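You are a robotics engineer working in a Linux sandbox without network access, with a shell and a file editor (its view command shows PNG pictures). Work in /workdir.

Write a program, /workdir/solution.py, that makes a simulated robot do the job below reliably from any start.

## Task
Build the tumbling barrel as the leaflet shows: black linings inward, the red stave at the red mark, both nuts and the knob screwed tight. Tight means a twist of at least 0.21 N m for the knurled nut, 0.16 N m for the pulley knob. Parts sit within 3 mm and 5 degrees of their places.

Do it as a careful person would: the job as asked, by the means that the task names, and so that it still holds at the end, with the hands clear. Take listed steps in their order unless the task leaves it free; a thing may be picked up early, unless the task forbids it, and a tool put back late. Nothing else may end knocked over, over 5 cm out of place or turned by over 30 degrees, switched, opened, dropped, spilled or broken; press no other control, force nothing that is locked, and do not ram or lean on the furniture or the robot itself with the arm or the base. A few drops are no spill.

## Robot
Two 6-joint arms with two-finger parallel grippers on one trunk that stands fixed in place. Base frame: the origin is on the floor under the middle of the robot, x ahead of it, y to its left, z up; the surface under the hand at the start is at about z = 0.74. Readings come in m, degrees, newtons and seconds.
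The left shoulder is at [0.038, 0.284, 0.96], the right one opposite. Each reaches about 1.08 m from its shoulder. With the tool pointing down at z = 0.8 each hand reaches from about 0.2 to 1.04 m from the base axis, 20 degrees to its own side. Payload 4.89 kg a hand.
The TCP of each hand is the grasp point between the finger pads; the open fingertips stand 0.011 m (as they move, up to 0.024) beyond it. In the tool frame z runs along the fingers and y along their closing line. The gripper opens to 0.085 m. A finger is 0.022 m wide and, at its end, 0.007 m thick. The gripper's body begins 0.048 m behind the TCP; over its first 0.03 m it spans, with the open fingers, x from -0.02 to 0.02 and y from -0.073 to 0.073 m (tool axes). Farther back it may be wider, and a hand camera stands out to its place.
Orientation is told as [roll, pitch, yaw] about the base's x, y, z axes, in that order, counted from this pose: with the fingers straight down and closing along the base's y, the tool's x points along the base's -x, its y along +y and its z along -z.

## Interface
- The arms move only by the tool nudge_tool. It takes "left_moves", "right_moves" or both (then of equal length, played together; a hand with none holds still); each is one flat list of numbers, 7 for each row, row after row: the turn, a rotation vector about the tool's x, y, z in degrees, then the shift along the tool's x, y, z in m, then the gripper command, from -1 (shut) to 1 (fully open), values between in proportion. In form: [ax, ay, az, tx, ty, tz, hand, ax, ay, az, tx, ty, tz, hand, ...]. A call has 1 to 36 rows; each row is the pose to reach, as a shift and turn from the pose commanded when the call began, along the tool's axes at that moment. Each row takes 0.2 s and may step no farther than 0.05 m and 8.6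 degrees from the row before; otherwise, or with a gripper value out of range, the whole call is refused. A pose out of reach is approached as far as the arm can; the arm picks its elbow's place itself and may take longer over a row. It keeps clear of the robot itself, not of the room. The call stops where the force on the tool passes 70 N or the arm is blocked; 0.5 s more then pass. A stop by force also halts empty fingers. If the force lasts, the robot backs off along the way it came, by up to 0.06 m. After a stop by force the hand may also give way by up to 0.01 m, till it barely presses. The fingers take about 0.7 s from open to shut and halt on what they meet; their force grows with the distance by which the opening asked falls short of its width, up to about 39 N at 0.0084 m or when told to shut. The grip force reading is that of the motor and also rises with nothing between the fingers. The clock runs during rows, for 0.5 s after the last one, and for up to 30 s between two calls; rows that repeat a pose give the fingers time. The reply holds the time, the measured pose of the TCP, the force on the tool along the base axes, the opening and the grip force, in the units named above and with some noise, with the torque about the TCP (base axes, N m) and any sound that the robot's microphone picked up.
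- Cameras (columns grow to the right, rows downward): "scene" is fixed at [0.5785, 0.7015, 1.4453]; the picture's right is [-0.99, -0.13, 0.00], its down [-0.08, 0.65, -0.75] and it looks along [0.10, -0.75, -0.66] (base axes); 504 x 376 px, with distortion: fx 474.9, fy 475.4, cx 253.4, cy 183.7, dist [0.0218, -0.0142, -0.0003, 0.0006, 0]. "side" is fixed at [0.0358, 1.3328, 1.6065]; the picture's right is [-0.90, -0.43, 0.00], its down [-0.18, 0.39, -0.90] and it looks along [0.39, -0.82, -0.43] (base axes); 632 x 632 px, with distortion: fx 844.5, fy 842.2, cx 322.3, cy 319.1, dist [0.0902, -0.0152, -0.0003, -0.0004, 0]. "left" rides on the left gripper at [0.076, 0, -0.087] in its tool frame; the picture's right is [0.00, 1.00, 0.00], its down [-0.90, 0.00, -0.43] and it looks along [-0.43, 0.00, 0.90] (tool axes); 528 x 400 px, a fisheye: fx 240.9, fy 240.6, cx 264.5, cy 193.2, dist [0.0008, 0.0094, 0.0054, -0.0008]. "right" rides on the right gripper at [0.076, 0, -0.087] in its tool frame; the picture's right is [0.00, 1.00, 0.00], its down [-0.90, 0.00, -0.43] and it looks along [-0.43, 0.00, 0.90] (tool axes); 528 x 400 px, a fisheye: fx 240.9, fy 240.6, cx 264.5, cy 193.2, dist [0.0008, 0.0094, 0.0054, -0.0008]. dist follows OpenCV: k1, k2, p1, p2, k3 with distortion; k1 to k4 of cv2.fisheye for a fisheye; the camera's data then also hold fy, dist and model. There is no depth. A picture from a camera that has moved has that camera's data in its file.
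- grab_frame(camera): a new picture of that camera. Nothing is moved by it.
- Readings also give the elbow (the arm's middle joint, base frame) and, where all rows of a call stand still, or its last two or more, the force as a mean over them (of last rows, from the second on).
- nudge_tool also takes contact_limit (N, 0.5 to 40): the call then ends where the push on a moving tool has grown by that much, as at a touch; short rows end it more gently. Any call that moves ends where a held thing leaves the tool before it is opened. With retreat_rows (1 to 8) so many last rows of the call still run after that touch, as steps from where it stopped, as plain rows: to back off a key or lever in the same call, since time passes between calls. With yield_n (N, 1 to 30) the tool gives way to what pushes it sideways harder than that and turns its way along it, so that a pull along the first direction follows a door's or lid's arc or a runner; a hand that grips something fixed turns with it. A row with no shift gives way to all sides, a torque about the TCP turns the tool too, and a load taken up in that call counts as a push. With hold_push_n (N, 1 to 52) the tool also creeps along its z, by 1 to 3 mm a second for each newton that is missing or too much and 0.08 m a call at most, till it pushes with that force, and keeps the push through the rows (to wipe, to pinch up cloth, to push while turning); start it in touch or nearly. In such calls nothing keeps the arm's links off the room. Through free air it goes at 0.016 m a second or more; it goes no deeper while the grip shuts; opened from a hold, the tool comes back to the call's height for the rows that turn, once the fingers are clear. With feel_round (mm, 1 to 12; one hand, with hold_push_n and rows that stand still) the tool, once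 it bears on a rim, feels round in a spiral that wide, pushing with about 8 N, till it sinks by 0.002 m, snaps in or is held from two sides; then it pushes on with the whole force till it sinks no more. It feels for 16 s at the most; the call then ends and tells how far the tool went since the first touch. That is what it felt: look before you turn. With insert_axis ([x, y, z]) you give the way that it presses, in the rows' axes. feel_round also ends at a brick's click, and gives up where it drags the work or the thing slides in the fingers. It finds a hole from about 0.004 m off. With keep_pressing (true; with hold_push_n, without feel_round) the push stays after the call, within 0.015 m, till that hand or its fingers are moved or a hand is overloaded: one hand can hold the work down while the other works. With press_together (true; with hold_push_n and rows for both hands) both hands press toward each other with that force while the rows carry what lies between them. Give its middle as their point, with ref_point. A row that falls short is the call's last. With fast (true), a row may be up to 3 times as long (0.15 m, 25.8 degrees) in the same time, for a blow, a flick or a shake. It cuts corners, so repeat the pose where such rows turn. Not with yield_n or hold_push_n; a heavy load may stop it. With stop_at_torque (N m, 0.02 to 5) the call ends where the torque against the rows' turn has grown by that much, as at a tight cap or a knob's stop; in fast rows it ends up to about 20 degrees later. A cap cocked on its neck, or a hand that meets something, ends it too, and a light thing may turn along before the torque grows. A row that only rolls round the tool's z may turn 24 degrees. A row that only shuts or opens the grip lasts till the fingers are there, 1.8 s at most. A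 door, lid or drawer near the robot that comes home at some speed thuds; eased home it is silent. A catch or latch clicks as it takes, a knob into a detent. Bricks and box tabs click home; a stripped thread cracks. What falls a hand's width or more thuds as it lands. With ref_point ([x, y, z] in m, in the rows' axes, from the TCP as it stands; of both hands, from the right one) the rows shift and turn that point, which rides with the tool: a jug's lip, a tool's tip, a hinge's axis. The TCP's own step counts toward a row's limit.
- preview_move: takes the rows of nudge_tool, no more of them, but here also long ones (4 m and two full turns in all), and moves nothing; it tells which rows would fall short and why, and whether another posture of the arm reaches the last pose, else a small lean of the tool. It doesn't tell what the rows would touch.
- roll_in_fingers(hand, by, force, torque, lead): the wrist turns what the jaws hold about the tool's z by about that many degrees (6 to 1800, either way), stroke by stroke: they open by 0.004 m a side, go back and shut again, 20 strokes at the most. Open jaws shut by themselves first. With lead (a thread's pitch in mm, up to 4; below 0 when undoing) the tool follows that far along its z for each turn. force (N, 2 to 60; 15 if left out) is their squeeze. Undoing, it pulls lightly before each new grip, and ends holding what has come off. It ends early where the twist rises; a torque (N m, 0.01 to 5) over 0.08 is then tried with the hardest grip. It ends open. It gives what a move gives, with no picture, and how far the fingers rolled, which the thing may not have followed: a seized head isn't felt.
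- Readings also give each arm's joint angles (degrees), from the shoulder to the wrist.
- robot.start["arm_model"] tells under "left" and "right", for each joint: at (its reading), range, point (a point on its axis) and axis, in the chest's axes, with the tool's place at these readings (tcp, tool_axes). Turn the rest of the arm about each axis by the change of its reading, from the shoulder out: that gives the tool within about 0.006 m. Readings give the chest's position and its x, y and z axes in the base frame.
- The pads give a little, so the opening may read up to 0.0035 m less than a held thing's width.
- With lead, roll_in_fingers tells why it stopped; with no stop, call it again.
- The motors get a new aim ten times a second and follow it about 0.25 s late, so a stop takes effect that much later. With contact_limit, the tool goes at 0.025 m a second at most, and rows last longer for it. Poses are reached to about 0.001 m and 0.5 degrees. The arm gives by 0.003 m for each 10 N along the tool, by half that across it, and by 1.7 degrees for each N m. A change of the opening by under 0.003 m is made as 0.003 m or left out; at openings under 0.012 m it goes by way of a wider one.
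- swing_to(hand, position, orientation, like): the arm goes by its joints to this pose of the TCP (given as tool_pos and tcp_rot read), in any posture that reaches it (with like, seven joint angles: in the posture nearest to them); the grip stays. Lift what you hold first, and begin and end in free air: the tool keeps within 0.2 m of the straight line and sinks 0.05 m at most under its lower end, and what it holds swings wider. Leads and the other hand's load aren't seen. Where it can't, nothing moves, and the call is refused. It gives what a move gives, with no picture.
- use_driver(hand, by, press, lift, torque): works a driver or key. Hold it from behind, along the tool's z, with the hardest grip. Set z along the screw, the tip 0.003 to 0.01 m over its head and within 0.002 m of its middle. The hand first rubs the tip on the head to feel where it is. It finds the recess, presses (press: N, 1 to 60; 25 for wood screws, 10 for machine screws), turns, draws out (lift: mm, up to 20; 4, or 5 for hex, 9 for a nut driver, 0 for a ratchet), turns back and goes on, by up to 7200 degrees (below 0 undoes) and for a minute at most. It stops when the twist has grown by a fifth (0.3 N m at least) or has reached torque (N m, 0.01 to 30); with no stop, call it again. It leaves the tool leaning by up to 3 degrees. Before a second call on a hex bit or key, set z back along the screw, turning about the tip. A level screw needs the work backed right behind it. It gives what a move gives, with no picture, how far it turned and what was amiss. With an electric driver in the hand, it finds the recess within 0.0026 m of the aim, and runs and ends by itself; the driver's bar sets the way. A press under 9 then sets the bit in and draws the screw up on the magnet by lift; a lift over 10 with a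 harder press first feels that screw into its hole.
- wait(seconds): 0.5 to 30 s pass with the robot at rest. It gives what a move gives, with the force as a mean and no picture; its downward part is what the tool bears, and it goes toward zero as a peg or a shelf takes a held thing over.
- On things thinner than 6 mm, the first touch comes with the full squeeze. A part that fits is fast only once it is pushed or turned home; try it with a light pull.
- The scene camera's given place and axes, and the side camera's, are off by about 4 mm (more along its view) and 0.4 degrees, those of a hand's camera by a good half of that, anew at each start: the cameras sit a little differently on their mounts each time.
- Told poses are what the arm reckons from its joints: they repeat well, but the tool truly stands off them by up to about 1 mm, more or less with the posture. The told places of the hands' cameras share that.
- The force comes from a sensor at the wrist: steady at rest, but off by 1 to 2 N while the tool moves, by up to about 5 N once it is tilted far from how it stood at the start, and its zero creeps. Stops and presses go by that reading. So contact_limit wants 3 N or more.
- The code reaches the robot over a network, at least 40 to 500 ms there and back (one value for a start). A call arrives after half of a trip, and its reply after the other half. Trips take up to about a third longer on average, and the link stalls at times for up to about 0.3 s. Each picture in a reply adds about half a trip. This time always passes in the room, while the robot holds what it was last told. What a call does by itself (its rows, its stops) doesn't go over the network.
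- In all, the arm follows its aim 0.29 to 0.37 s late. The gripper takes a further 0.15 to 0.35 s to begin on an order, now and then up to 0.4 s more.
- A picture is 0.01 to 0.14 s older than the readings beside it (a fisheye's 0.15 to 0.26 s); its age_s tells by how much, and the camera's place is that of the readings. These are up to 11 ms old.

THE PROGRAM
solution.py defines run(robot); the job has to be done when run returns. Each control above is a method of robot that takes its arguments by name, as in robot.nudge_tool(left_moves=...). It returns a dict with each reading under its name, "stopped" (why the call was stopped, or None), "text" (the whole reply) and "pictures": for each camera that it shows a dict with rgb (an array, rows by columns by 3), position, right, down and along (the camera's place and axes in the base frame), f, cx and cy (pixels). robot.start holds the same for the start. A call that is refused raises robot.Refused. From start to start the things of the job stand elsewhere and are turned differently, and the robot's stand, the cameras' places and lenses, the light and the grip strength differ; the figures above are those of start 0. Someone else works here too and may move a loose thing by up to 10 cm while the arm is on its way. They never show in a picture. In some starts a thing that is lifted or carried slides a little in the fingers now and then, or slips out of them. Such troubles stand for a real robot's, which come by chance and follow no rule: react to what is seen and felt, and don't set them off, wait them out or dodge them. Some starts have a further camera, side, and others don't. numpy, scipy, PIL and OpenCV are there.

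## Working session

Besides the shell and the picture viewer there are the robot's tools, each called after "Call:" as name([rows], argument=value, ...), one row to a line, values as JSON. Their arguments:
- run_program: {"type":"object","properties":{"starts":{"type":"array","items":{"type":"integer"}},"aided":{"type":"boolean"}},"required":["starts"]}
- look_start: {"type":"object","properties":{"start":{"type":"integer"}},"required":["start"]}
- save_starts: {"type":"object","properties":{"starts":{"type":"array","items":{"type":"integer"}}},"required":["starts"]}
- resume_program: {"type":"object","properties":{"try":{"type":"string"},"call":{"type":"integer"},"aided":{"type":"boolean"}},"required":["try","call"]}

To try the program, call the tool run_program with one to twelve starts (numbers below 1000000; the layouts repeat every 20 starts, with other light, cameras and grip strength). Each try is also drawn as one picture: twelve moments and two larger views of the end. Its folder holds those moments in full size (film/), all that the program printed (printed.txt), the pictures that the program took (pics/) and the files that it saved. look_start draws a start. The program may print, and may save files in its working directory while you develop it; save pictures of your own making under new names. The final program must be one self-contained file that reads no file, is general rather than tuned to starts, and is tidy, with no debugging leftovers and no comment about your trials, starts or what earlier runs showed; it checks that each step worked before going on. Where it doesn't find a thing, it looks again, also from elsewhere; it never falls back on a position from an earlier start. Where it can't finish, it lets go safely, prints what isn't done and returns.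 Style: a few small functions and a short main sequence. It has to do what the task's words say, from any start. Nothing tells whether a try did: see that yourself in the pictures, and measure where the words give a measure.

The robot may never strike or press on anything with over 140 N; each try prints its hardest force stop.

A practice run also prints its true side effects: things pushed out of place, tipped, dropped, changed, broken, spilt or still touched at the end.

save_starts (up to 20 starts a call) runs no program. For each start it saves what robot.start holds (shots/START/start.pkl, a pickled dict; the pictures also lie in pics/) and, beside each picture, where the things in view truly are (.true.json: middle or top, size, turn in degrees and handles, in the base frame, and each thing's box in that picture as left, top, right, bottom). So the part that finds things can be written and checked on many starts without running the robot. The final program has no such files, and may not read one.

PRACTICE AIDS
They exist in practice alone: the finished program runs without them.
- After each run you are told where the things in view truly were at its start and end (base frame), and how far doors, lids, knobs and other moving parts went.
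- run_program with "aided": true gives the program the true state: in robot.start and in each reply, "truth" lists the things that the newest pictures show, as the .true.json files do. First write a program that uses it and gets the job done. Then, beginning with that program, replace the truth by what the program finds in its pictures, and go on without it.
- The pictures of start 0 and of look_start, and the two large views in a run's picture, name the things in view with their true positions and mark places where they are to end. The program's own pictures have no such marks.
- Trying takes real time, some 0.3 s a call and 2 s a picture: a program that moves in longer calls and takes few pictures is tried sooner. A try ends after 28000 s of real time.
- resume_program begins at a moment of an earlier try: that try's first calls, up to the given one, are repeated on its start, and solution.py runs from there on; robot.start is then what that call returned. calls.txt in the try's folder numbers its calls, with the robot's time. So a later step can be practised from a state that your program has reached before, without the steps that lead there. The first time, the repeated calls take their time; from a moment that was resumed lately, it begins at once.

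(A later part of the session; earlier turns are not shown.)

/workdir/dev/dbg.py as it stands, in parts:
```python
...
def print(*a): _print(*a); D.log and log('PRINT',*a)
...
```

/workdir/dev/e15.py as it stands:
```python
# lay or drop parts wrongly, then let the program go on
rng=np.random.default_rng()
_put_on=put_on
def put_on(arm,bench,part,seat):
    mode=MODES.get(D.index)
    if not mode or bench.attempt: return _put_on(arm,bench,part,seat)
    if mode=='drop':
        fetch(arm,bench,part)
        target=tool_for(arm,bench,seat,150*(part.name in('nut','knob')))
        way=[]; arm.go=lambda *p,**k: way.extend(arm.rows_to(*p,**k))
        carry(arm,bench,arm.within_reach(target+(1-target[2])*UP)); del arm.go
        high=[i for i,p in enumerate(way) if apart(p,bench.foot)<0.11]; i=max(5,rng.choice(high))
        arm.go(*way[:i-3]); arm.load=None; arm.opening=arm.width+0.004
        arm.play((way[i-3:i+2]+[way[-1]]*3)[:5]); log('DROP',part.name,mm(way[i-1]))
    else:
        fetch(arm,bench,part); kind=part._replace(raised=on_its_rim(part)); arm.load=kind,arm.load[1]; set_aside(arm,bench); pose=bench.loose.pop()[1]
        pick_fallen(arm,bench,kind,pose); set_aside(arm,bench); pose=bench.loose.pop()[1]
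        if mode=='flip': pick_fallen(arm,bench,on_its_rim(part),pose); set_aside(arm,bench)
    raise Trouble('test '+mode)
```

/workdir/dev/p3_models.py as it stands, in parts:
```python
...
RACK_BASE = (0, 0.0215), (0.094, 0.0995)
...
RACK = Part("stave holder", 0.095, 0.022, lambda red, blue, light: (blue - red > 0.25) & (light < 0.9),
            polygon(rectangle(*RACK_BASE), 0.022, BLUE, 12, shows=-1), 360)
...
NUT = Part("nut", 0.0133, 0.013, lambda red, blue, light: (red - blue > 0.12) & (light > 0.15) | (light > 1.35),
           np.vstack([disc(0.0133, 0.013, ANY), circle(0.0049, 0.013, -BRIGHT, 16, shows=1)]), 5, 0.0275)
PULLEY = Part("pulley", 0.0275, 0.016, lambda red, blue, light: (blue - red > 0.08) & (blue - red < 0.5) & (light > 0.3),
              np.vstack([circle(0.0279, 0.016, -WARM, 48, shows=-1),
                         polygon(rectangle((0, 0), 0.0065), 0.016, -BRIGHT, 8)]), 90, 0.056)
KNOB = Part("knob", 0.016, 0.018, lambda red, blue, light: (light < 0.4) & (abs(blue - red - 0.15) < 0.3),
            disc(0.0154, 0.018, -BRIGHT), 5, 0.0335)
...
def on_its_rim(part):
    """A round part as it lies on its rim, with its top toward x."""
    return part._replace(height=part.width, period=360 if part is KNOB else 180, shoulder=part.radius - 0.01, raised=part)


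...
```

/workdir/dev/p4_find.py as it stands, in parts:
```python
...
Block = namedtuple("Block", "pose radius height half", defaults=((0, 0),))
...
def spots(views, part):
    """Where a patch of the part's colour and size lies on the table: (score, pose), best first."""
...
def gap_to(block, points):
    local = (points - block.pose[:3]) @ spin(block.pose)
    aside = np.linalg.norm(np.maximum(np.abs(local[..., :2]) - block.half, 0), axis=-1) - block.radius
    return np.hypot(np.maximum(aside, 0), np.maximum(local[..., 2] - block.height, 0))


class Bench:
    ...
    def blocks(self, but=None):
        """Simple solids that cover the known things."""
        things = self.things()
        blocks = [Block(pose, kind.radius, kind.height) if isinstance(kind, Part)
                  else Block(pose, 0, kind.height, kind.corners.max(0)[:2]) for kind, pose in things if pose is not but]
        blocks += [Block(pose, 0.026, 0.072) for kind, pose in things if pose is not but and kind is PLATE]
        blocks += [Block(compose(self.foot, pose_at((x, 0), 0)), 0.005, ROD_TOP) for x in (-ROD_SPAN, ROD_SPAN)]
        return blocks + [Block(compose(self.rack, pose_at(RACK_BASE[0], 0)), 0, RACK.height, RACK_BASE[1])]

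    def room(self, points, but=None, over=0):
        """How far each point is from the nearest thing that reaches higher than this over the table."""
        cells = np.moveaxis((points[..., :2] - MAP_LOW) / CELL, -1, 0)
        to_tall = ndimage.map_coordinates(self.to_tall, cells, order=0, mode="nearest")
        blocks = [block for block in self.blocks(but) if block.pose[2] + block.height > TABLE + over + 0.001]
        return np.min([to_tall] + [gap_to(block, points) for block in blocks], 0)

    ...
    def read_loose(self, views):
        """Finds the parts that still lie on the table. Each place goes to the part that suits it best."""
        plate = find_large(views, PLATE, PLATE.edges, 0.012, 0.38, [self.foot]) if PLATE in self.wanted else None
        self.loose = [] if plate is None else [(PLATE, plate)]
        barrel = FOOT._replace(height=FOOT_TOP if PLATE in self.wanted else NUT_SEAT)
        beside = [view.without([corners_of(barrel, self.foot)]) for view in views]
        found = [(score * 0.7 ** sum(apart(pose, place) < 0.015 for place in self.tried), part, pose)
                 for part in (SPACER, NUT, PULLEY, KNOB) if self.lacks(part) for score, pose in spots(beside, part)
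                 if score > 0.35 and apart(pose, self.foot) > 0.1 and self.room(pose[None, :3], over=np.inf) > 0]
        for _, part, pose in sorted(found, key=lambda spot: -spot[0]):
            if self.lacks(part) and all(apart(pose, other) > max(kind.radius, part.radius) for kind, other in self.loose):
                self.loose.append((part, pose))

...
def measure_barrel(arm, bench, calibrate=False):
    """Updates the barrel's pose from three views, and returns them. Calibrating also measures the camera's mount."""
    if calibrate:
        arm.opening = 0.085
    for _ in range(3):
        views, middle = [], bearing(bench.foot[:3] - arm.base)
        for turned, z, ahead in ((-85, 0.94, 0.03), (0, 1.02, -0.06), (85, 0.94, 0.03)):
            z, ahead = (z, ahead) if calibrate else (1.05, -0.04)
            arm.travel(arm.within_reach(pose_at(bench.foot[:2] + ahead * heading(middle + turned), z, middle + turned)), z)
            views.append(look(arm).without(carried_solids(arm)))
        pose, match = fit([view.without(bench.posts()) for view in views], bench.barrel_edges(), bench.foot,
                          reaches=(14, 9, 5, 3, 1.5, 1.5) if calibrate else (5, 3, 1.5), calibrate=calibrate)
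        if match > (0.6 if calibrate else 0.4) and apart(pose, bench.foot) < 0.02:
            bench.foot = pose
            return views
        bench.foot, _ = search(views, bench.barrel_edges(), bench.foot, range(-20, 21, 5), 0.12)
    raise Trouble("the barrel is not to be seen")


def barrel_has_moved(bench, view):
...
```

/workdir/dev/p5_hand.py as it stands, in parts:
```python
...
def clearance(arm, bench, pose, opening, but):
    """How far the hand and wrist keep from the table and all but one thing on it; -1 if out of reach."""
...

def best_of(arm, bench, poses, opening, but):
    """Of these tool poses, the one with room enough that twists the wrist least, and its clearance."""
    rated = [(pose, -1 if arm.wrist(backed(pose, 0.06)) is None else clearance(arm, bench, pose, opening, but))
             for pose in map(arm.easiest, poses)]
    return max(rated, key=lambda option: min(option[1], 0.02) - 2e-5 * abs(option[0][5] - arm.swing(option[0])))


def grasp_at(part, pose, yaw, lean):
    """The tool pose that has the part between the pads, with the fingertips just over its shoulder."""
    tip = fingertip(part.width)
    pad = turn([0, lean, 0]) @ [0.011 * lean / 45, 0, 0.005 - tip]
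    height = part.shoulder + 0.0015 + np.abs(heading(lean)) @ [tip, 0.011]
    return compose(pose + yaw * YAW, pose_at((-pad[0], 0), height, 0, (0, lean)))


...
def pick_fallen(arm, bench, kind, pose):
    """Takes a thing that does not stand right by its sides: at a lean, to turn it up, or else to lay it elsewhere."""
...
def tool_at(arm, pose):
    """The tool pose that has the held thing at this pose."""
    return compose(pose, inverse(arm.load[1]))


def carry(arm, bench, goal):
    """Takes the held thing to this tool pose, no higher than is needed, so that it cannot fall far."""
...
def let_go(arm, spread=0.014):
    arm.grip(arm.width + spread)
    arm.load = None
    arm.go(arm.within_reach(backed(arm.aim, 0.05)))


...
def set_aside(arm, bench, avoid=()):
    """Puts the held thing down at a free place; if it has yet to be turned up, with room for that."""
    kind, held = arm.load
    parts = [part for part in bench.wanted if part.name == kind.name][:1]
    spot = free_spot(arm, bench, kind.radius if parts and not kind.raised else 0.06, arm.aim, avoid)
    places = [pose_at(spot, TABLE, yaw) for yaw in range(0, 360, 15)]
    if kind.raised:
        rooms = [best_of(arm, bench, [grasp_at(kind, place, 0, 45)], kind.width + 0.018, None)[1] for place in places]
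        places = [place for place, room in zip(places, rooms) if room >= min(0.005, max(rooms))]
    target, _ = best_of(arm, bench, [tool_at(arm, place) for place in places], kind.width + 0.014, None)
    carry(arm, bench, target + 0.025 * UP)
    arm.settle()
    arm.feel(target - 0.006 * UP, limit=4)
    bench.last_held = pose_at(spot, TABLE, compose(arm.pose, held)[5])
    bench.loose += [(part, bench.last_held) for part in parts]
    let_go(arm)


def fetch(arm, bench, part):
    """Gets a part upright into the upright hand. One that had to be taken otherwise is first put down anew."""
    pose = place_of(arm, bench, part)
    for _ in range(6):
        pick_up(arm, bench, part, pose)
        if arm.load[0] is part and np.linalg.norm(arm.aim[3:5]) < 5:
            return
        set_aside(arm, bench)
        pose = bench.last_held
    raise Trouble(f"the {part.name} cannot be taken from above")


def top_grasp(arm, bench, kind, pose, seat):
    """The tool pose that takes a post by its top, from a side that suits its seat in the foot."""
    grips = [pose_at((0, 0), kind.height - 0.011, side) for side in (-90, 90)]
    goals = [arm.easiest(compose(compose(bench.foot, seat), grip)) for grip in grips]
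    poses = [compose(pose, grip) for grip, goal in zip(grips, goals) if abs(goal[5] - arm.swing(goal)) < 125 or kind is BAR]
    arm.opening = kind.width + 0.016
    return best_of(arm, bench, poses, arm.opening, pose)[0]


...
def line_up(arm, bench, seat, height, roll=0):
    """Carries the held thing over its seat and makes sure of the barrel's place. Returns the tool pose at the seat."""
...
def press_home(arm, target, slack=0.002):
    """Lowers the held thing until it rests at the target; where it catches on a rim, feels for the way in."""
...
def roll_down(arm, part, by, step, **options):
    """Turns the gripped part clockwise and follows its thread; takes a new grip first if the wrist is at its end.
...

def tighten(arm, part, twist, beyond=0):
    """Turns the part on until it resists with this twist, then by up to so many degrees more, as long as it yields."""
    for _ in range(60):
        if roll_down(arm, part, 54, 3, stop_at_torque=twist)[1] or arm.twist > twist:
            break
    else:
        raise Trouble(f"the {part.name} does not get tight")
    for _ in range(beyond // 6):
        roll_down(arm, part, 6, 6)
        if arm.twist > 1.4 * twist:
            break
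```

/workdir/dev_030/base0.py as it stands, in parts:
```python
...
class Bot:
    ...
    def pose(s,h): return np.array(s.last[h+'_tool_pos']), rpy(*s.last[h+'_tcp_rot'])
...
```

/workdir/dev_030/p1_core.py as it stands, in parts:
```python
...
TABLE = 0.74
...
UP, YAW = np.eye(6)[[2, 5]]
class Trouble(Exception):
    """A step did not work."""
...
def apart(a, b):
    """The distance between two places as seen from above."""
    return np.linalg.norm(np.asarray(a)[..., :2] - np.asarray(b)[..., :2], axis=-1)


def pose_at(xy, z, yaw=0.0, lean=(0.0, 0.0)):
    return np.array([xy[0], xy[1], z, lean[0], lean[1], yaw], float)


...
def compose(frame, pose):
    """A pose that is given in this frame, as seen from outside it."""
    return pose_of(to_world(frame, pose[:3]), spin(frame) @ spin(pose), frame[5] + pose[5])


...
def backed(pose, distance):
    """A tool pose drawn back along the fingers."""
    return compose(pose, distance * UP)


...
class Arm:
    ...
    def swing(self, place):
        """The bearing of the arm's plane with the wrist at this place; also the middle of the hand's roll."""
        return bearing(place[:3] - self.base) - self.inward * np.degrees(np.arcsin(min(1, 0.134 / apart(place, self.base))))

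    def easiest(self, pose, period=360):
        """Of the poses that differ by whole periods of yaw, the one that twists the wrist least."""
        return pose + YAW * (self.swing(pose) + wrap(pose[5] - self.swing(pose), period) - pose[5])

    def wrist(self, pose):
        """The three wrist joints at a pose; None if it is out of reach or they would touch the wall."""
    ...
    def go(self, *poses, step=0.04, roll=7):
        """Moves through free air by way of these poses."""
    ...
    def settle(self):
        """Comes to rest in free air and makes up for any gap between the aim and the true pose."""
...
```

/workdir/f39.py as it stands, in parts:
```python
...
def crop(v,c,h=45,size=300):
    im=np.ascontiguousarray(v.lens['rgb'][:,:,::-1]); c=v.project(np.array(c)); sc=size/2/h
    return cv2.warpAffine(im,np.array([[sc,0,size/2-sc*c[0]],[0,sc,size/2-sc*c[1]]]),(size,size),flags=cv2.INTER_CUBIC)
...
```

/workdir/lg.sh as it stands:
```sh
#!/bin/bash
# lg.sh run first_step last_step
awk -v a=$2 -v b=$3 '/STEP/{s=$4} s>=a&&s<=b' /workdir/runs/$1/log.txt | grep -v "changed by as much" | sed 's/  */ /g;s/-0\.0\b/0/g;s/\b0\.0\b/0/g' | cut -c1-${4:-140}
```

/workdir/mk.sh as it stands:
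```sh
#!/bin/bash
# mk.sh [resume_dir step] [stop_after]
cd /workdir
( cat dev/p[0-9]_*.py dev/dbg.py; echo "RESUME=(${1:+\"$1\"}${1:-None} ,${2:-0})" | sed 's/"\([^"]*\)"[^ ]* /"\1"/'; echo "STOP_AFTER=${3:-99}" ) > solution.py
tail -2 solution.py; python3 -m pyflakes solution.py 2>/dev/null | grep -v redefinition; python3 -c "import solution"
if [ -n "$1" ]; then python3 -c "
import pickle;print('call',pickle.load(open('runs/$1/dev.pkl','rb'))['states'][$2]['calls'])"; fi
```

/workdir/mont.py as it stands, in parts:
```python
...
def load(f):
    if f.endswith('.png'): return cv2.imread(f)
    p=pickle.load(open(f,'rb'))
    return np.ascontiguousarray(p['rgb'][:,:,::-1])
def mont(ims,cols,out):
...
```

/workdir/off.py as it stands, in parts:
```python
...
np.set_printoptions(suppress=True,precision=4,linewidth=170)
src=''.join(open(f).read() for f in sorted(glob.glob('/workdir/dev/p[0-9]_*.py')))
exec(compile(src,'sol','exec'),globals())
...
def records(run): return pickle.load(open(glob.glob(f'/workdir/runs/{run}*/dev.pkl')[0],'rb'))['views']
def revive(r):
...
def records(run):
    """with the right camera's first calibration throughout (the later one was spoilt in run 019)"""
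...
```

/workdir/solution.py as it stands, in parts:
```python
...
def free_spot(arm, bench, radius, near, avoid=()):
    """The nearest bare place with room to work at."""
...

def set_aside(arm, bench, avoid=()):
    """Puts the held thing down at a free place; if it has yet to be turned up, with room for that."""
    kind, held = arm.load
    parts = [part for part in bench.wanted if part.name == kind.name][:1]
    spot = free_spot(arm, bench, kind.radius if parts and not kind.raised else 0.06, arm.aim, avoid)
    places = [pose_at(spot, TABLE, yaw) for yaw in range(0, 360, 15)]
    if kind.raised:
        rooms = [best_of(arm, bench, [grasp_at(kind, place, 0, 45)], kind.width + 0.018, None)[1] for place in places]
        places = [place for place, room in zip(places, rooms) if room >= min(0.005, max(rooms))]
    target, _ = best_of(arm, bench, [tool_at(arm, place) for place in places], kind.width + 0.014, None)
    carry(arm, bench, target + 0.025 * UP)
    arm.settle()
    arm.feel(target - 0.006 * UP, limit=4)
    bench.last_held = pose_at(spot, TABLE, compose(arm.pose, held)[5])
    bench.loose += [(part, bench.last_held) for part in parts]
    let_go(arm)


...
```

```bash
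cd /workdir; python3 - <<'E'
import re
def sub(f,old,new):
    s=open(f).read(); assert s.count(old)==1,(f,old,s.count(old)); open(f,'w').write(s.replace(old,new))
def cut(f,a,b,new):
    s=open(f).read(); i=s.index(a); j=s.index(b,i) if b else len(s); open(f,'w').write(s[:i]+new+s[j:])
H='dev/p5_hand.py'
cut(H,'def tighten(',None,'''def tighten(arm, part, twist, beyond):
    """Turns the part on until it resists with this twist, and makes sure of that over up to so many degrees more."""
    for _ in range(40):
        if roll_down(arm, part, 54, 3, stop_at_torque=twist)[1] or arm.twist > twist:
            felt = []
            while 6 * len(felt) < beyond and max(felt, default=0) < 1.4 * twist:
                roll_down(arm, part, 6, 6)
                felt.append(arm.twist)
            if max(felt, default=twist) > 0.7 * twist:
                return
    raise Trouble(f"the {part.name} does not get tight")
''')
cut(H,'    places = [pose_at(spot, TABLE, yaw) for yaw in range(0, 360, 15)]','    carry(arm, bench, target + 0.025','''    places = [pose_at(spot, TABLE, yaw) for yaw in range(0, 360, 15)]
    next_rooms = [best_of(arm, bench, [grasp_at(kind, place, 0, 45)], kind.width + 0.018, None)[1] if kind.raised else 1
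                  for place in places]
    target, _ = best_of(arm, bench, [tool_at(arm, place) for place in places], kind.width + 0.014, None, next_rooms)
''')
cut(H,'def best_of(','def grasp_at(','''def best_of(arm, bench, poses, opening, but, limits=1):
    """Of these tool poses, the one with room enough that twists the wrist least, and its clearance."""
    poses = [arm.easiest(pose) for pose in poses]
    rooms = [-1 if arm.wrist(backed(pose, 0.06)) is None else clearance(arm, bench, pose, opening, but) for pose in poses]
    return max(zip(poses, np.minimum(rooms, limits)),
               key=lambda option: min(option[1], 0.02) - 2e-5 * abs(option[0][5] - arm.swing(option[0])))


''')
sub(H,'''def top_grasp(''','''def turn_on_rim(arm, bench):
    """Gives the held part the first of the two quarter turns that bring its other face up."""
    part, held = arm.load
    upturned = part._replace(raised=on_its_rim(part))
    arm.load = upturned, held
    set_aside(arm, bench)
    pick_fallen(arm, bench, upturned, bench.loose.pop()[1])
    set_aside(arm, bench)


def top_grasp(''')
sub('dev/p3_models.py',"period=360 if part is KNOB else 180, shoulder","period=360 if part is KNOB or part is NUT else 180, shoulder")
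sub('dev/p3_models.py',"    return part._replace(height=part.width, period=360 if part is KNOB or part is NUT else 180, shoulder=part.radius - 0.01, raised=part)",
"    period = 360 if part is KNOB or part is NUT else 180\n    return part._replace(height=part.width, period=period, shoulder=part.radius - 0.01, raised=part)")
S='dev/p6_steps.py'
cut(S,'    fetch(arm, bench, part)\n    target = line_up','    arm.load = None\n    bench.wanted.remove','''    for _ in range(3):
        fetch(arm, bench, part)
        target = line_up(arm, bench, seat, 1.0, 150 * (thread > 0))
        over = target + (mouth + 0.006 - seat[2]) * UP
        arm.go(over)
        arm.settle()
        press_home(arm, target + thread * UP)
        if arm.pose[2] > target[2] + thread - 0.0025 or not thread:
            break
        # A nut that is upside down slides past the start of the thread.
        arm.go(over, step=0.005)
        turn_on_rim(arm, bench)
    else:
        raise Trouble(f"the {part.name} finds no thread")
''')
F='dev/p4_find.py'
sub(F,"""                 if score > 0.35 and apart(pose, self.foot) > 0.1 and self.room(pose[None, :3], over=np.inf) > 0]""",
"""                 if score > 0.35 and apart(pose, self.foot) > 0.1 and self.room(pose[None, :3], over=np.inf) > 0
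                 and gap_to(self.rack_block(), pose[:3]) > 0]""")
sub(F,"""        return blocks + [Block(compose(self.rack, pose_at(RACK_BASE[0], 0)), 0, RACK.height, RACK_BASE[1])]
""","""        return blocks + [self.rack_block()]

    def rack_block(self):
        return Block(compose(self.rack, pose_at(RACK_BASE[0], 0)), 0, RACK.height, RACK_BASE[1])
""")
E
cat > f46.py <<'E'
from off import *
from f39 import crop,bright
R=records('033_start25'); ims=[]
S=[r for r in R if r['who']=='overview' and r['step'][:2]=='24'][:12]
for i in range(0,12,4):
    V=[revive(r)[0] for r in S[i:i+4]]; b=revive(S[i])[1]
    print([('%.2f'%s,(p[:2]*1000).round()) for s,p in spots(V,PULLEY)[:6]])
    ims+=[crop(v,[0.565,-0.38,0.768],50,200) for v in V]
mont(ims,6,'v/a.png')
E
python3 f46.py
```

```text
[('0.52', array([ 870., -253.])), ('0.44', array([740., 220.])), ('0.43', array([540., 315.])), ('0.42', array([855., 127.])), ('0.39', array([673., 377.])), ('0.38', array([ 565., -385.]))]
[('0.53', array([ 870., -253.])), ('0.44', array([743., 222.])), ('0.43', array([540., 315.])), ('0.41', array([855., 125.])), ('0.39', array([683., 377.])), ('0.37', array([ 565., -385.]))]
[('0.52', array([ 870., -253.])), ('0.44', array([740., 220.])), ('0.43', array([540., 315.])), ('0.41', array([858., 127.])), ('0.39', array([675., 377.])), ('0.37', array([ 565., -385.]))]
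```

View /workdir/v/a.png

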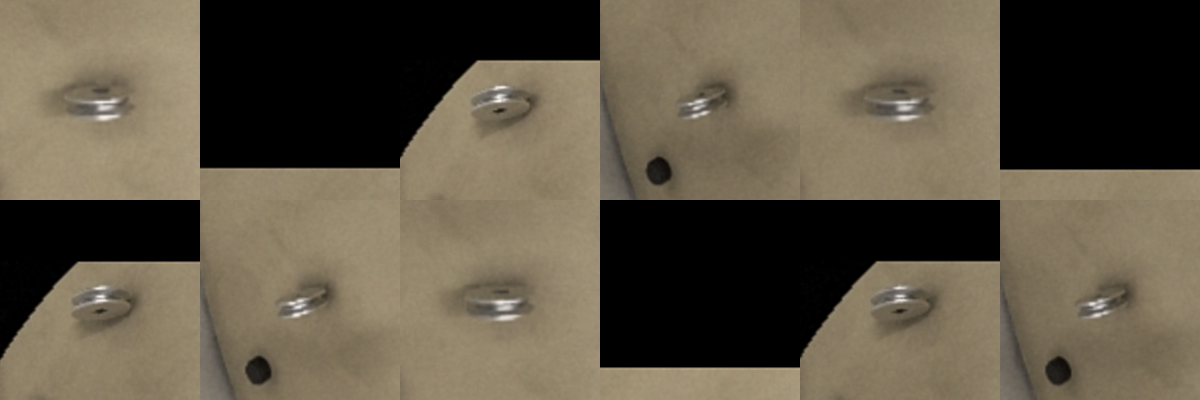

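```bash
cd /workdir; ./mk.sh 030_start25 17; (cat dev/e15.py; echo "MODES={17:'flip',24:'rim',25:'flip'}") >> solution.py
```

```text
RESUME=("030_start25",17)
STOP_AFTER=99
call 371
```

Call:
resume_program(try="030_start25", call=371, aided=true)

```text
start 25: the program ran to its end; ended at 2168 s after 755 calls; force stops 0; side effects: none; picture: runs/034_start25/film.png
truly, at the start (base frame, m): barrel foot middle [0.607, 0.003, 0.824], turned -93.0 degrees; barrel stave middle [0.563, 0.249, 0.806], turned 113.0 degrees; barrel stave middle [0.609, 0.269, 0.806], turned 113.0 degrees; barrel stave middle [0.655, 0.289, 0.806], turned 113.0 degrees; barrel stave middle [0.701, 0.308, 0.806], turned 113.0 degrees; red hatch stave middle [0.595, 0.176, 0.806], turned 113.0 degrees; barrel stave middle [0.641, 0.195, 0.806], turned 113.0 degrees; barrel stave middle [0.687, 0.215, 0.806], turned 113.0 degrees; barrel stave middle [0.733, 0.235, 0.806], turned 113.0 degrees; lifter bar middle [0.57, 0.323, 0.8], turned -67.0 degrees; lifter bar middle [0.643, 0.354, 0.8], turned -67.0 degrees; barrel top plate middle [0.669, -0.254, 0.776], turned -110.0 degrees; nylon spacer middle [0.768, 0.085, 0.744], turned -141.0 degrees; nylon spacer middle [0.407, 0.027, 0.744], turned -179.0 degrees; belt pulley middle [0.559, -0.456, 0.748], turned 29.0 degrees; knurled nut middle [0.462, -0.158, 0.746], turned -72.0 degrees
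truly, at the end (base frame, m): barrel foot middle [0.608, 0.002, 0.824], turned -94.0 degrees; barrel stave middle [0.634, 0.059, 0.812], turned -27.0 degrees; barrel stave middle [0.587, 0.062, 0.812], turned 19.0 degrees; barrel stave middle [0.551, 0.029, 0.812], turned 64.0 degrees; red hatch stave middle [0.549, -0.018, 0.812], turned 109.0 degrees; barrel stave middle [0.581, -0.055, 0.812], turned 154.0 degrees; barrel stave middle [0.629, -0.057, 0.812], turned -161.0 degrees; barrel stave middle [0.667, 0.024, 0.812], turned -71.0 degrees; barrel top plate middle [0.607, 0.002, 0.9], turned -94.0 degrees; nylon spacer middle [0.601, -0.083, 0.886], turned -102.0 degrees; nylon spacer middle [0.613, 0.088, 0.886], turned 162.0 degrees; belt pulley middle [0.552, -0.38, 0.768], turned -105.0 degrees; knurled nut middle [0.613, 0.087, 0.897], turned -4.0 degrees; knurled nut middle [0.602, -0.083, 0.897], turned -17.0 degrees; pulley knob middle [0.648, -0.508, 0.75], turned -98.0 degrees; short post middle [0.48, 0.525, 0.769], turned -90.0 degrees
Trouble with the nut: test flip.
Trouble with the nut: the nut is no longer where it was.
Trouble with the pulley: the right arm cannot reach [  0.358  -0.268   0.812 -11.597 -43.584 -14.9  ].
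Trouble with the pulley: there is no room to take the pulley.
Trouble with the pulley: the pulley is no longer where it was.
Trouble with the pulley: the pulley is no longer where it was.
Trouble with the pulley: the pulley is no longer where it was.
Trouble with the pulley: the pulley is no longer where it was.
Trouble with the pulley: the pulley is no longer where it was.
Not done: the pulley, the knob, tightening the knob, tightening the knob, clearing the right hand.
calls 1126 t 2168.3 views 102
```

```bash
cd /workdir; ./lg.sh 034_start25 17 18 150 | grep -v -E "turn yaw|  fit|search|look .* (overview|measure_b)|free_spot|-> None" | cut -c1-130 | head -90; echo; ./lg.sh 034_start25 24 24 150 | grep -v -E "turn yaw| fit|search|look .* (overview|measure_b)|-> None" | cut -c1-130 | sed -n '8,45p'
```

```text
371 0 STEP 17 the nut
371 0 plan_grasp -> [447.5 -390.0 764.8|0 0 -20.0]
376 723 look 0 pick_up [448.0 -389.7 824.7|0 0.1 -19.8] 
376 723 find_flat nut 0.30 [451.3 -387.0 740.0|0 0 0]
378 727 feel close_on [0.2 0.1 -0.5|0 0.1 0.2] F [-0.6 -0.4 0.1] w 0.0496
379 729 grip 0.0281 F [-0.6 -0.4 -0.1] 26.9
383 738 feel set_aside [0 0.1 5.7|0 0 0.2] F [ 0.2 -1.2 1.1] w 0.0281
388 748 feel close_on [0.1 0.7 0.3|0.2 -0.2 0] F [-2. -3.8 0.9] w 0.046
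389 751 grip 0.0271 F [-1.9 -3.8 1.3] 26.6
393 764 feel set_aside [0.5 0.2 5.9|0.2 0.1 0] F [ 0.9 -0.6 2.2] w 0.0271
398 774 feel close_on [-0.3 0.6 0.2|-0.1 -0.1 -0.3] F [0.4 0.1 0.4] w 0.0456
399 776 grip 0.0268 F [ 0.1 -0.1 0.3] 27.0
403 786 feel set_aside [-0.1 0.3 5.9|0.1 0 -0.3] F [ 0.1 -0.4 0.8] w 0.0268
405 789 PRINT Trouble with the nut: test flip.
422 816 fit measure_barrel m0.76 d [0.3 -0.3 0|0 0 0.1] 
442 845 loose nut[ 465. -158.] pulley[ 560. -455.] knob[ 650. -508.] nut[ 495. -313.]
453 863 fit measure_barrel m0.74 d [0.1 -0.2 0|0 0 0] 
453 863 find_flat nut -0.16 [597.3 -6.4 882.8|-5.4 10.3 266.8]
453 863 find_flat nut -0.18 [610.3 2.3 896.0|-9.3 6.2 266.8]
453 863 plan_grasp -> [495.0 -312.5 764.8|0 0 0]
458 875 look 11 pick_up [495.6 -312.8 825.5|-0.2 -0.2 0.3] 
458 875 find_flat nut -0.11 [504.4 -314.6 740.0|0 0 0]
458 875 find_lying 1.00 [493.5 -314.0 740.0|0 0 0]
461 883 feel close_on [0.8 0.2 0.2|-0.6 -0.2 0.2] F [-0.9 -4.2 0.6] w 0.0451
462 885 grip 0.0271 F [-0.8 -4.4 0.8] 26.4
466 897 feel set_aside [1.0 -0.2 11.3|0 -0.1 0] F [0.6 0. 1.7] w 0.0271
468 900 plan_grasp -> [505.1 -314.0 764.8|0 0 0]
473 909 look 12 pick_up [505.3 -313.9 824.9|-0.1 0 0.2] 
473 909 find_flat nut 0.35 [506.6 -314.5 740.0|0 0 -30.0]
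475 912 feel close_on [0.3 0.3 0.4|-0.1 0 0.2] F [-0.3 -0.6 0.5] w 0.0496
476 915 grip 0.0268 F [-0.4 -0.6 0.3] 25.7
483 936 look 13 line_up [612.8 87.2 1000.5|-0.1 -0.1 182.0] held truth off [0.1 0.2 0.1] tilt 180
483 936 fit has_slid m0.79 d [0.5 0 0|0 0 0] 
483 936 fit barrel_has_moved m0.63 d [-0.8 -0.4 0|0 0 0.1] 
486 942 feel press_home [0.1 -0.2 0.1|-0.1 -0.1 0] F [-0.1 -0.4 -0.2] w 0.0268
493 966 feel set_aside [0.6 -0.6 6.1|0.3 0.2 -0.1] F [ 0.2 -1. 0.1] w 0.0268
498 979 feel close_on [0.3 0.1 -0.2|-0.3 -0.2 -0.1] F [-1.2 2.6 -0.8] w 0.0456
499 981 grip 0.0271 F [-0.3 3.1 0.5] 26.8
504 1000 feel set_aside [0.1 0.8 5.8|-0.2 -0.3 -0.3] F [-0.6 2.6 -0.4] w 0.0271
506 1003 plan_grasp -> [465.0 -157.5 764.8|0 0 20.0]
511 1012 look 14 pick_up [464.5 -156.8 824.8|0 0 19.9] 
511 1012 find_flat nut 0.22 [463.0 -158.1 740.0|0 0 0]
513 1016 feel close_on [-1.0 0.5 0.1|0 0.1 -0.1] F [ 0.6 -0.3 -0.3] w 0.0496
514 1018 grip 0.0281 F [0.8 0.1 0. ] 26.8
519 1034 look 15 line_up [613.9 86.7 999.8|0.2 0 181.5] held truth off [ 0.1 -0.3 -0.3] tilt 0
519 1034 fit has_slid m0.76 d [0.2 0 0|0 0 0] 
519 1034 fit barrel_has_moved m0.64 d [-0.7 -0.8 0|0 0 0] 
522 1040 feel press_home [-0.1 0.2 4.4|0.2 0.1 -0.2] F [-0.1 0.2 0.2] w 0.0281
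527 1052 grip 0.0271 F [-0.1 1.6 -0.4] 26.5
532 1064 grip 0.0276 F [0. 1.6 0.1] 26.6
537 1077 grip 0.0281 F [ 0.1 0.6 -0.6] 26.7
542 1088 grip 0.0276 F [ 0.1 2.2 -0.8] 26.9
549 1102 grip 0.0271 F [ 0. 1.2 -0.5] 27.1
552 1108 STEP 18 the nut
552 1108 plan_grasp -> [702.6 -209.0 764.8|0 0 4.7]
557 1117 look 16 pick_up [703.3 -209.1 824.7|0 0 4.5] 
557 1117 find_flat nut -0.11 [695.3 -203.3 740.0|0 0 434.7]
557 1117 find_lying 1.00 [702.6 -209.0 740.0|0 0 434.7]
560 1126 feel close_on [0.8 0.3 0.2|0.4 -0.1 -0.1] F [-0.6 -4.1 2.1] w 0.0451
561 1128 grip 0.0268 F [-0.4 -4. 2.5] 25.9
567 1143 feel set_aside [0.3 0.8 11.7|0.1 -0.2 0.1] F [1. 2.1 0.6] w 0.0268
569 1146 plan_grasp -> [705.7 -197.8 764.8|0 0 5.1]
572 1151 look 17 pick_up [705.1 -198.4 824.6|0.3 0 4.8] 
572 1151 find_flat nut -0.29 [706.6 -219.2 740.0|0 0 375.1]
572 1151 find_lying 0.00 [684.7 -218.8 740.0|0 0 285.1]
572 1151 PRINT Trouble with the nut: the nut is no longer where it was.
587 1176 fit measure_barrel m0.71 d [-0.1 -0.1 0|0 0 -0.3] 
605 1203 loose nut[ 700. -270.] pulley[ 560. -455.] knob[ 653. -508.]
614 1219 fit measure_barrel m0.69 d [0 -0.3 0|0 0 0.1] 
614 1219 find_flat nut -0.16 [608.4 -1.4 888.3|-9.8 2.4 266.6]
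614 1219 find_flat nut -0.12 [594.1 -0.5 900.6|-14.6 -11.6 266.6]
614 1219 plan_grasp -> [700.0 -270.0 764.8|0 0 0]
619 1231 look 28 pick_up [699.3 -269.7 824.2|0.3 0.2 -0.1] 
619 1231 find_flat nut 0.30 [700.3 -268.9 740.0|0 0 0]
621 1235 feel close_on [-0.1 0.7 -0.8|0.3 0.2 -0.1] F [ 0.2 -0.5 -0.2] w 0.0492
622 1237 grip 0.0276 F [ 0.2 -0.5 0.1] 26.9
627 1252 look 29 line_up [603.0 -83.2 999.7|0.1 0.1 171.5] held truth off [-0.2 -0.2 -0.1] tilt 1
627 1252 fit has_slid m0.79 d [0.1 0 0|0 0 0] 
627 1252 fit barrel_has_moved m0.59 d [-0.6 1.0 0|0 0 -0.3] 
630 1257 feel press_home [0 0.7 12.0|0.1 0.3 0] F [ 0.4 -0.7 -2. ] w 0.0276
631 1259 feel press_home [-0.3 0.1 4.5|0 0 0] F [ 0.2 -0.9 0.2] w 0.0271
636 1271 grip 0.0281 F [ 0.6 -0.4 -0.5] 26.7
641 1282 grip 0.0276 F [ 0.3 -1.4 -0.3] 26.7
646 1294 grip 0.0271 F [-0.2 0. -0.3] 26.9
653 1308 grip 0.0281 F [ 0.3 -2.4 -0.7] 26.4
660 1322 grip 0.0276 F [ 1.1 1.2 -0.9] 26.8

788 1585 feel set_aside [-0.3 -0.6 6.0|0 -0.2 -0.2] F [0.3 0.1 0.3] w 0.0556
790 1588 plan_grasp -> [558.3 -385.8 761.0|0 0 -15.2]
793 1593 look 36 pick_up [558.3 -385.2 821.1|0 0.3 -15.0] 
793 1593 find_flat pulley 0.38 [558.4 -386.4 740.0|0 0 132.8]
795 1597 feel close_on [0 -0.3 0.1|0 0.3 0.2] F [ 0.6 -1. -0.2] w 0.078
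796 1599 grip 0.0556 F [ 0.7 -1.5 -0.3] 26.4
797 1600 free_spot -> [ 0.5584 -0.3864 0.74 ]
800 1607 feel set_aside [-0.1 -0.1 5.9|0 0 0.2] F [ 0.8 -0.2 0.5] w 0.0556
805 1621 feel close_on [0.1 0.4 -0.1|-0.1 0.3 -0.2] F [ 0.4 -0.9 1.2] w 0.0748
806 1623 grip 0.0552 F [ 0.3 -0.8 1.1] 26.8
807 1625 free_spot -> [ 0.552 -0.3801 0.74 ]
811 1639 feel set_aside [-0.1 0 5.9|0.1 0 0.1] F [0.6 0.3 0.9] w 0.0552
812 1641 TROUBLE in set_aside the right arm cannot reach [ 0.358 -0.268 0.812 -11.597 -43.584 -14.9 ]
812 1641 PRINT Trouble with the pulley: the right arm cannot reach [ 0.358 -0.268 0.812 -11.597 -43.584 -14.9 ].
847 1695 loose knob[ 650. -508.] pulley[943. 187.]
858 1714 find_flat pulley -0.14 [601.5 1.0 890.5|-1.4 19.4 197.3]
858 1714 find_flat pulley -0.24 [608.2 5.6 902.2|23.4 2.9 266.3]
858 1714 TROUBLE in plan_grasp there is no room to take the pulley
858 1714 PRINT Trouble with the pulley: there is no room to take the pulley.
895 1776 loose knob[ 653. -508.] pulley[ 550. -383.]
906 1794 find_flat pulley -0.09 [604.2 0.9 883.8|-4.4 19.8 315.5]
906 1794 find_flat pulley -0.21 [600.1 4.7 908.2|23.3 39.7 295.1]
906 1794 plan_grasp -> [550.0 -382.5 761.0|0 0 -10.0]
909 1806 look 57 pick_up [549.5 -382.7 820.7|-0.1 -0.2 -10.2] 
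909 1806 find_flat pulley -0.31 [547.8 -380.3 740.0|0 0 -13.0]
909 1806 find_lying 0.42 [548.5 -381.0 740.0|0 0 -82.5]
909 1806 PRINT Trouble with the pulley: the pulley is no longer where it was.
948 1865 loose knob[ 653. -508.] pulley[ 550. -380.]
961 1885 find_flat pulley -0.10 [604.9 1.2 883.3|-5.2 18.3 311.0]
961 1885 find_flat pulley -0.26 [609.1 10.0 909.6|53.2 -3.6 263.3]
961 1885 plan_grasp -> [550.0 -380.0 761.0|0 0 -10.0]
966 1899 look 68 pick_up [549.9 -379.7 821.4|0.2 0 -10.1] 
966 1899 find_flat pulley -0.29 [563.5 -380.5 740.0|0 0 83.9]
966 1899 find_lying 0.42 [548.5 -380.0 740.0|0 0 -82.5]
966 1899 PRINT Trouble with the pulley: the pulley is no longer where it was.
1001 1953 loose knob[ 653. -508.] pulley[ 550. -383.]
1012 1971 find_flat pulley -0.09 [603.2 -1.9 891.1|-12.1 15.0 277.0]
1012 1971 find_flat pulley -0.29 [607.9 3.1 899.5|12.9 4.3 347.6]
```

```bash
cd /workdir; cat > ed.py <<'E'
def sub(f,old,new):
    f='/workdir/dev/'+{'1':'p1_core','2':'p2_see','3':'p3_models','4':'p4_find','5':'p5_hand','6':'p6_steps','d':'dbg'}[str(f)]+'.py'
    s=open(f).read(); assert s.count(old)==1,(f,old,s.count(old)); open(f,'w').write(s.replace(old,new))
def cut(f,a,b,new):
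    f='/workdir/dev/'+{'1':'p1_core','2':'p2_see','3':'p3_models','4':'p4_find','5':'p5_hand','6':'p6_steps','d':'dbg'}[str(f)]+'.py'
    s=open(f).read(); i=s.index(a); j=s.index(b,i) if b else len(s); open(f,'w').write(s[:i]+new+s[j:])
E
python3 - <<'E'
from ed import *
cut(5,'def set_aside(','    carry(arm, bench, target + 0.025','''def plan_set_down(arm, bench, radius, avoid):
    """A free spot for the held thing and the tool pose there; if it has yet to be turned up, with room for that."""
    kind, options = arm.load[0], []
    while len(options) < 6 and all(room < 0.002 for _, _, room in options):
        spot = free_spot(arm, bench, radius, arm.aim, [*avoid, *[Block(tried, 0, 0.1) for tried, _, _ in options]])
        places = [pose_at(spot, TABLE, yaw) for yaw in range(0, 360, 15)]
        later = [best_of(arm, bench, [grasp_at(kind, place, 0, 45)], kind.width + 0.018, None)[1] if kind.raised else 1
                 for place in places]
        poses = [tool_at(arm, place) for place in places]
        options.append((places[0], *best_of(arm, bench, poses, kind.width + 0.014, None, later)))
    return max(options, key=lambda option: option[2])[:2]


def set_aside(arm, bench, avoid=()):
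    """Puts the held thing down at a free place."""
    kind, held = arm.load
    parts = [part for part in bench.wanted if part.name == kind.name][:1]
    spot, target = plan_set_down(arm, bench, kind.radius if parts and not kind.raised else 0.06, avoid)
''')
E
./mk.sh 030_start25 24; (cat dev/e15.py; echo "MODES={24:'drop',25:'flip'}") >> solution.py
```

```text
RESUME=("030_start25",24)
STOP_AFTER=99
call 579
```

Call:
resume_program(try="030_start25", call=579, aided=true)

```text
start 25: the program ran to its end; ended at 2021 s after 437 calls; force stops 0; side effects: none; picture: runs/035_start25/film.png
truly, at the start (base frame, m): barrel foot middle [0.607, 0.003, 0.824], turned -93.0 degrees; barrel stave middle [0.563, 0.249, 0.806], turned 113.0 degrees; barrel stave middle [0.609, 0.269, 0.806], turned 113.0 degrees; barrel stave middle [0.655, 0.289, 0.806], turned 113.0 degrees; barrel stave middle [0.701, 0.308, 0.806], turned 113.0 degrees; red hatch stave middle [0.595, 0.176, 0.806], turned 113.0 degrees; barrel stave middle [0.641, 0.195, 0.806], turned 113.0 degrees; barrel stave middle [0.687, 0.215, 0.806], turned 113.0 degrees; barrel stave middle [0.733, 0.235, 0.806], turned 113.0 degrees; lifter bar middle [0.57, 0.323, 0.8], turned -67.0 degrees; lifter bar middle [0.643, 0.354, 0.8], turned -67.0 degrees; barrel top plate middle [0.669, -0.254, 0.776], turned -110.0 degrees; nylon spacer middle [0.768, 0.085, 0.744], turned -141.0 degrees; nylon spacer middle [0.407, 0.027, 0.744], turned -179.0 degrees; belt pulley middle [0.559, -0.456, 0.748], turned 29.0 degrees; knurled nut middle [0.462, -0.158, 0.746], turned -72.0 degrees
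truly, at the end (base frame, m): barrel foot middle [0.607, 0.003, 0.824], turned -94.0 degrees; barrel stave middle [0.634, 0.06, 0.812], turned -27.0 degrees; barrel stave middle [0.586, 0.063, 0.812], turned 19.0 degrees; barrel stave middle [0.551, 0.03, 0.812], turned 64.0 degrees; red hatch stave middle [0.548, -0.018, 0.812], turned 109.0 degrees; barrel stave middle [0.581, -0.054, 0.812], turned 154.0 degrees; barrel stave middle [0.629, -0.056, 0.812], turned -161.0 degrees; barrel stave middle [0.667, 0.024, 0.812], turned -71.0 degrees; barrel top plate middle [0.607, 0.003, 0.9], turned -94.0 degrees; nylon spacer middle [0.601, -0.082, 0.886], turned -102.0 degrees; nylon spacer middle [0.613, 0.088, 0.886], turned 161.0 degrees; belt pulley middle [0.607, 0.003, 0.914], turned -8.0 degrees; knurled nut middle [0.602, -0.082, 0.897], turned 3.0 degrees; knurled nut middle [0.613, 0.088, 0.897], turned 57.0 degrees; pulley knob middle [0.607, 0.003, 0.932], turned 162.0 degrees; short post middle [0.48, 0.525, 0.769], turned -90.0 degrees
Trouble with the pulley: test drop.
Trouble with the pulley: the pulley does not go home.
Trouble with the pulley: the pulley is no longer where it was.
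Trouble with the knob: test flip.
The barrel is built.
calls 1016 t 2020.7 views 56
```

```bash
cd /workdir; ./lg.sh 035_start25 24 25 170 | grep -v -E "turn yaw|fit measure|search|look .* (overview|measure_b)|free_spot|-> None| grip " | cut -c1-135 | head -90
```

```text
579 0 STEP 24 the pulley
579 0 plan_grasp -> [557.3 -457.4 763.2|-7.5 -13.0 -30.0]
584 1164 look 0 pick_up [544.0 -450.1 821.0|-7.5 -13.1 -30.0] 
584 1164 find_flat pulley 0.35 [558.4 -455.8 740.0|0 0 30.9]
586 1168 feel close_on [0.4 -0.5 -0.3|0 -0.1 0] F [ 0.2 0.1 -0.2] w 0.0788
593 1182 feel set_aside [1.0 -0.5 5.8|-0.1 0 0.1] F [0.8 0.3 0. ] w 0.0559
595 1184 plan_grasp -> [558.3 -385.7 761.0|0 0 -14.9]
598 1189 look 1 pick_up [557.6 -385.6 821.0|-0.3 0 -15.2] 
598 1189 find_flat pulley 0.38 [559.1 -386.5 740.0|0 0 45.4]
600 1193 feel close_on [-0.3 -0.5 0.1|-0.3 0 -0.3] F [ 0.3 -0.6 0.3] w 0.078
604 1206 DROP pulley [607.6 2.3 985.0|0 -0.1 26.1]
604 1206 PRINT Trouble with the pulley: test drop.
639 1259 loose knob[ 650. -508.] pulley[943. 187.]
650 1277 find_flat pulley 0.24 [603.2 -33.0 894.7|25.0 -4.6 268.2]
650 1277 find_flat pulley 0.26 [603.3 -32.8 894.1|25.0 -5.2 349.8]
650 1277 plan_grasp -> [601.5 -41.7 913.1|25.0 -5.2 79.8]
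653 1286 look 12 pick_up [595.9 -66.8 967.5|24.9 -5.3 79.6] 
653 1286 find_flat pulley 0.10 [603.6 -32.4 894.1|25.0 -5.2 350.3]
655 1289 feel close_on [-0.1 0.1 -0.4|-0.2 -0.1 -0.1] F [-0.1 1.4 -1.4] w 0.078
660 1306 feel set_aside [0 0.1 6.2|-0.3 0.1 -0.2] F [ 0.3 -0.7 -0.2] w 0.0552
662 1309 plan_grasp -> [561.8 -191.3 761.0|0 0 14.8]
665 1313 look 13 pick_up [561.4 -191.3 821.1|0.1 -0.2 14.7] 
665 1313 find_flat pulley 0.01 [561.1 -191.7 740.0|0 0 365.4]
667 1317 feel close_on [0 -0.6 -0.2|0.1 -0.2 -0.1] F [ 0.2 -0.8 -0.3] w 0.0785
674 1329 look 14 line_up [607.4 1.9 1000.0|-0.5 -0.4 5.8] held truth off [-0.7 0.3 0.1] tilt 0
674 1329 fit has_slid m0.36 d [1.6 0 0|0 0 0] 
674 1329 fit barrel_has_moved m0.77 d [-0.1 0.4 0|0 0 0] 
679 1338 feel press_home [0.1 0 16.7|0.1 -0.1 -0.1] F [-0.1 -1.2 -0.5] w 0.0552
680 1340 feel press_home [-0.2 -0.1 16.6|0 0 0] F [-0.2 -1.3 0. ] w 0.0552
681 1342 feel press_home [0 -0.1 16.6|0.1 0 -0.1] F [ 0.4 -0.9 -0.2] w 0.0552
682 1348 STOP stopped in row 3 (right hand): it sank and bears again, or is held from two sides; the commanded pose is now the measured
683 1350 feel press_home [0.3 0.5 16.6|0 0 0.1] F [ 0.7 1. -0.2] w 0.0552
684 1356 STOP stopped in row 3 (right hand): it sank and bears again, or is held from two sides; the commanded pose is now the measured
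685 1358 feel press_home [-0.1 -0.1 16.7|0.1 0 0] F [-0.5 -0.8 0.9] w 0.0552
685 1358 PRINT Trouble with the pulley: the pulley does not go home.
690 1372 feel set_aside [0.2 0.5 6.0|-0.1 0 0.1] F [ 0.1 -0.9 -0.5] w 0.0552
722 1422 loose pulley[ 468. -138.] knob[ 650. -508.]
733 1440 find_flat pulley -0.07 [603.4 -1.9 891.2|-11.9 15.5 259.2]
733 1440 find_flat pulley -0.28 [610.8 95.4 908.5|4.4 11.2 290.3]
733 1440 plan_grasp -> [467.5 -137.5 761.0|0 0 20.0]
738 1453 look 25 pick_up [467.7 -138.1 821.5|0 0 19.8] 
738 1453 find_flat pulley -0.41 [460.2 -146.6 740.0|0 0 41.0]
738 1453 find_lying 0.15 [451.0 -157.0 740.0|0 0 0]
738 1453 PRINT Trouble with the pulley: the pulley is no longer where it was.
777 1512 loose pulley[ 463. -210.] knob[ 653. -508.]
792 1535 find_flat pulley -0.16 [599.4 0.8 892.7|-5.4 25.9 273.8]
792 1535 find_flat pulley -0.23 [631.2 101.0 910.1|-4.6 30.5 314.0]
792 1535 plan_grasp -> [462.5 -210.0 761.0|0 0 10.0]
797 1548 look 36 pick_up [462.9 -209.7 821.3|-0.2 0.2 10.3] 
797 1548 find_flat pulley 0.16 [461.9 -208.9 740.0|0 0 23.7]
799 1552 feel close_on [0.2 -0.2 0.7|-0.3 0.3 0.3] F [-0.2 -1. 0.1] w 0.0785
806 1566 look 37 line_up [608.4 2.6 999.4|-0.1 0.2 -16.7] held truth off [-0.4 0.3 -0.7] tilt 0
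806 1566 fit barrel_has_moved m0.72 d [-0.1 -0.3 0|0 0 -0.1] 
811 1575 feel press_home [-0.1 0 15.7|-0.2 0.1 0.1] F [ 0.6 -0.7 -2.4] w 0.0559
812 1577 feel press_home [0 -0.1 3.8|0 0 0] F [ 0.1 -0.3 0.1] w 0.0559
814 1580 STEP 25 the knob
814 1580 plan_grasp -> [651.8 -505.6 766.8|-23.5 -8.6 -70.0]
817 1586 look 38 pick_up [643.3 -481.3 821.3|-23.6 -8.6 -69.7] 
817 1586 find_flat knob 0.39 [648.3 -508.6 740.0|0 0 0]
819 1590 feel close_on [0.3 0.2 -0.4|0 0.1 0.3] F [ 0.7 -1. 1. ] w 0.0559
825 1608 feel set_aside [0.3 0.2 6.0|0.1 0.1 0] F [0.7 0.1 0.4] w 0.034
827 1612 plan_grasp -> [647.6 -386.8 764.3|0 0 -10.0]
830 1617 look 39 pick_up [647.4 -386.2 823.9|0 -0.3 -9.8] 
830 1617 find_flat knob 0.21 [647.6 -386.0 740.0|0 0 60.0]
832 1621 feel close_on [-0.6 0.1 0|0 -0.3 0.2] F [ 0.2 -0.7 -0.3] w 0.0559
839 1633 feel set_aside [0.4 0.2 5.8|0 0 0] F [ 0.4 -0.1 0.7] w 0.034
844 1644 feel close_on [0 0.1 0.1|-0.1 -0.1 0.1] F [-0.5 -4.1 2. ] w 0.052
849 1660 feel set_aside [0.1 0.5 5.5|-0.1 -0.1 0.1] F [0.5 1.9 0.3] w 0.0336
854 1671 feel close_on [0.2 -0.3 0.3|-0.2 0.2 0.3] F [-1. -3.8 1. ] w 0.0516
859 1686 feel set_aside [-0.1 -0.7 9.5|0.2 0.1 0] F [0.6 1.1 1.1] w 0.0336
861 1688 PRINT Trouble with the knob: test flip.
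892 1738 loose knob[ 665. -378.]
903 1756 find_flat knob -0.15 [616.0 78.1 881.5|-7.2 -18.1 266.6]
903 1756 find_flat knob -0.11 [697.8 60.9 935.9|14.5 -23.7 266.6]
903 1756 plan_grasp -> [665.0 -377.5 764.3|0 0 -10.0]
906 1765 look 50 pick_up [664.8 -377.9 824.9|0 -0.1 -10.1] 
906 1765 find_flat knob UPTURNED 0.22 [665.2 -376.9 740.0|0 0 0]
909 1775 feel close_on [-0.2 -0.2 0.6|0 0 -0.1] F [ 0.1 -4. 2.7] w 0.0512
916 1793 feel set_aside [0 0 5.7|-0.1 -0.2 0] F [0.3 1.5 1.1] w 0.0331
918 1796 plan_grasp -> [668.1 -366.0 764.3|0 0 -10.0]
923 1803 look 51 pick_up [668.7 -366.8 824.5|-0.1 0.1 -10.1] 
923 1803 find_flat knob -0.01 [670.8 -362.8 740.0|0 0 0]
923 1803 find_lying 0.85 [666.6 -363.0 740.0|0 0 0]
926 1811 feel close_on [0.1 -0.7 0|-0.1 0.2 0.3] F [-1.2 -4.2 0.3] w 0.0512
931 1825 feel set_aside [0.6 -0.1 9.9|-0.1 0.3 0] F [0.4 1.5 0.7] w 0.0336
933 1828 plan_grasp -> [677.8 -363.0 764.3|0 0 -10.0]
936 1834 look 52 pick_up [677.4 -363.4 824.4|0 0 -9.8] 
936 1834 find_flat knob 0.18 [678.0 -362.8 740.0|0 0 0]
938 1838 feel close_on [-0.4 -0.6 -0.4|0 0.1 0.2] F [-0.5 -1.3 0.1] w 0.0559
946 1860 look 53 line_up [608.3 1.7 1000.7|-0.1 -0.1 176.8] held truth off [ 1. -0.3 0.2] tilt 0
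```

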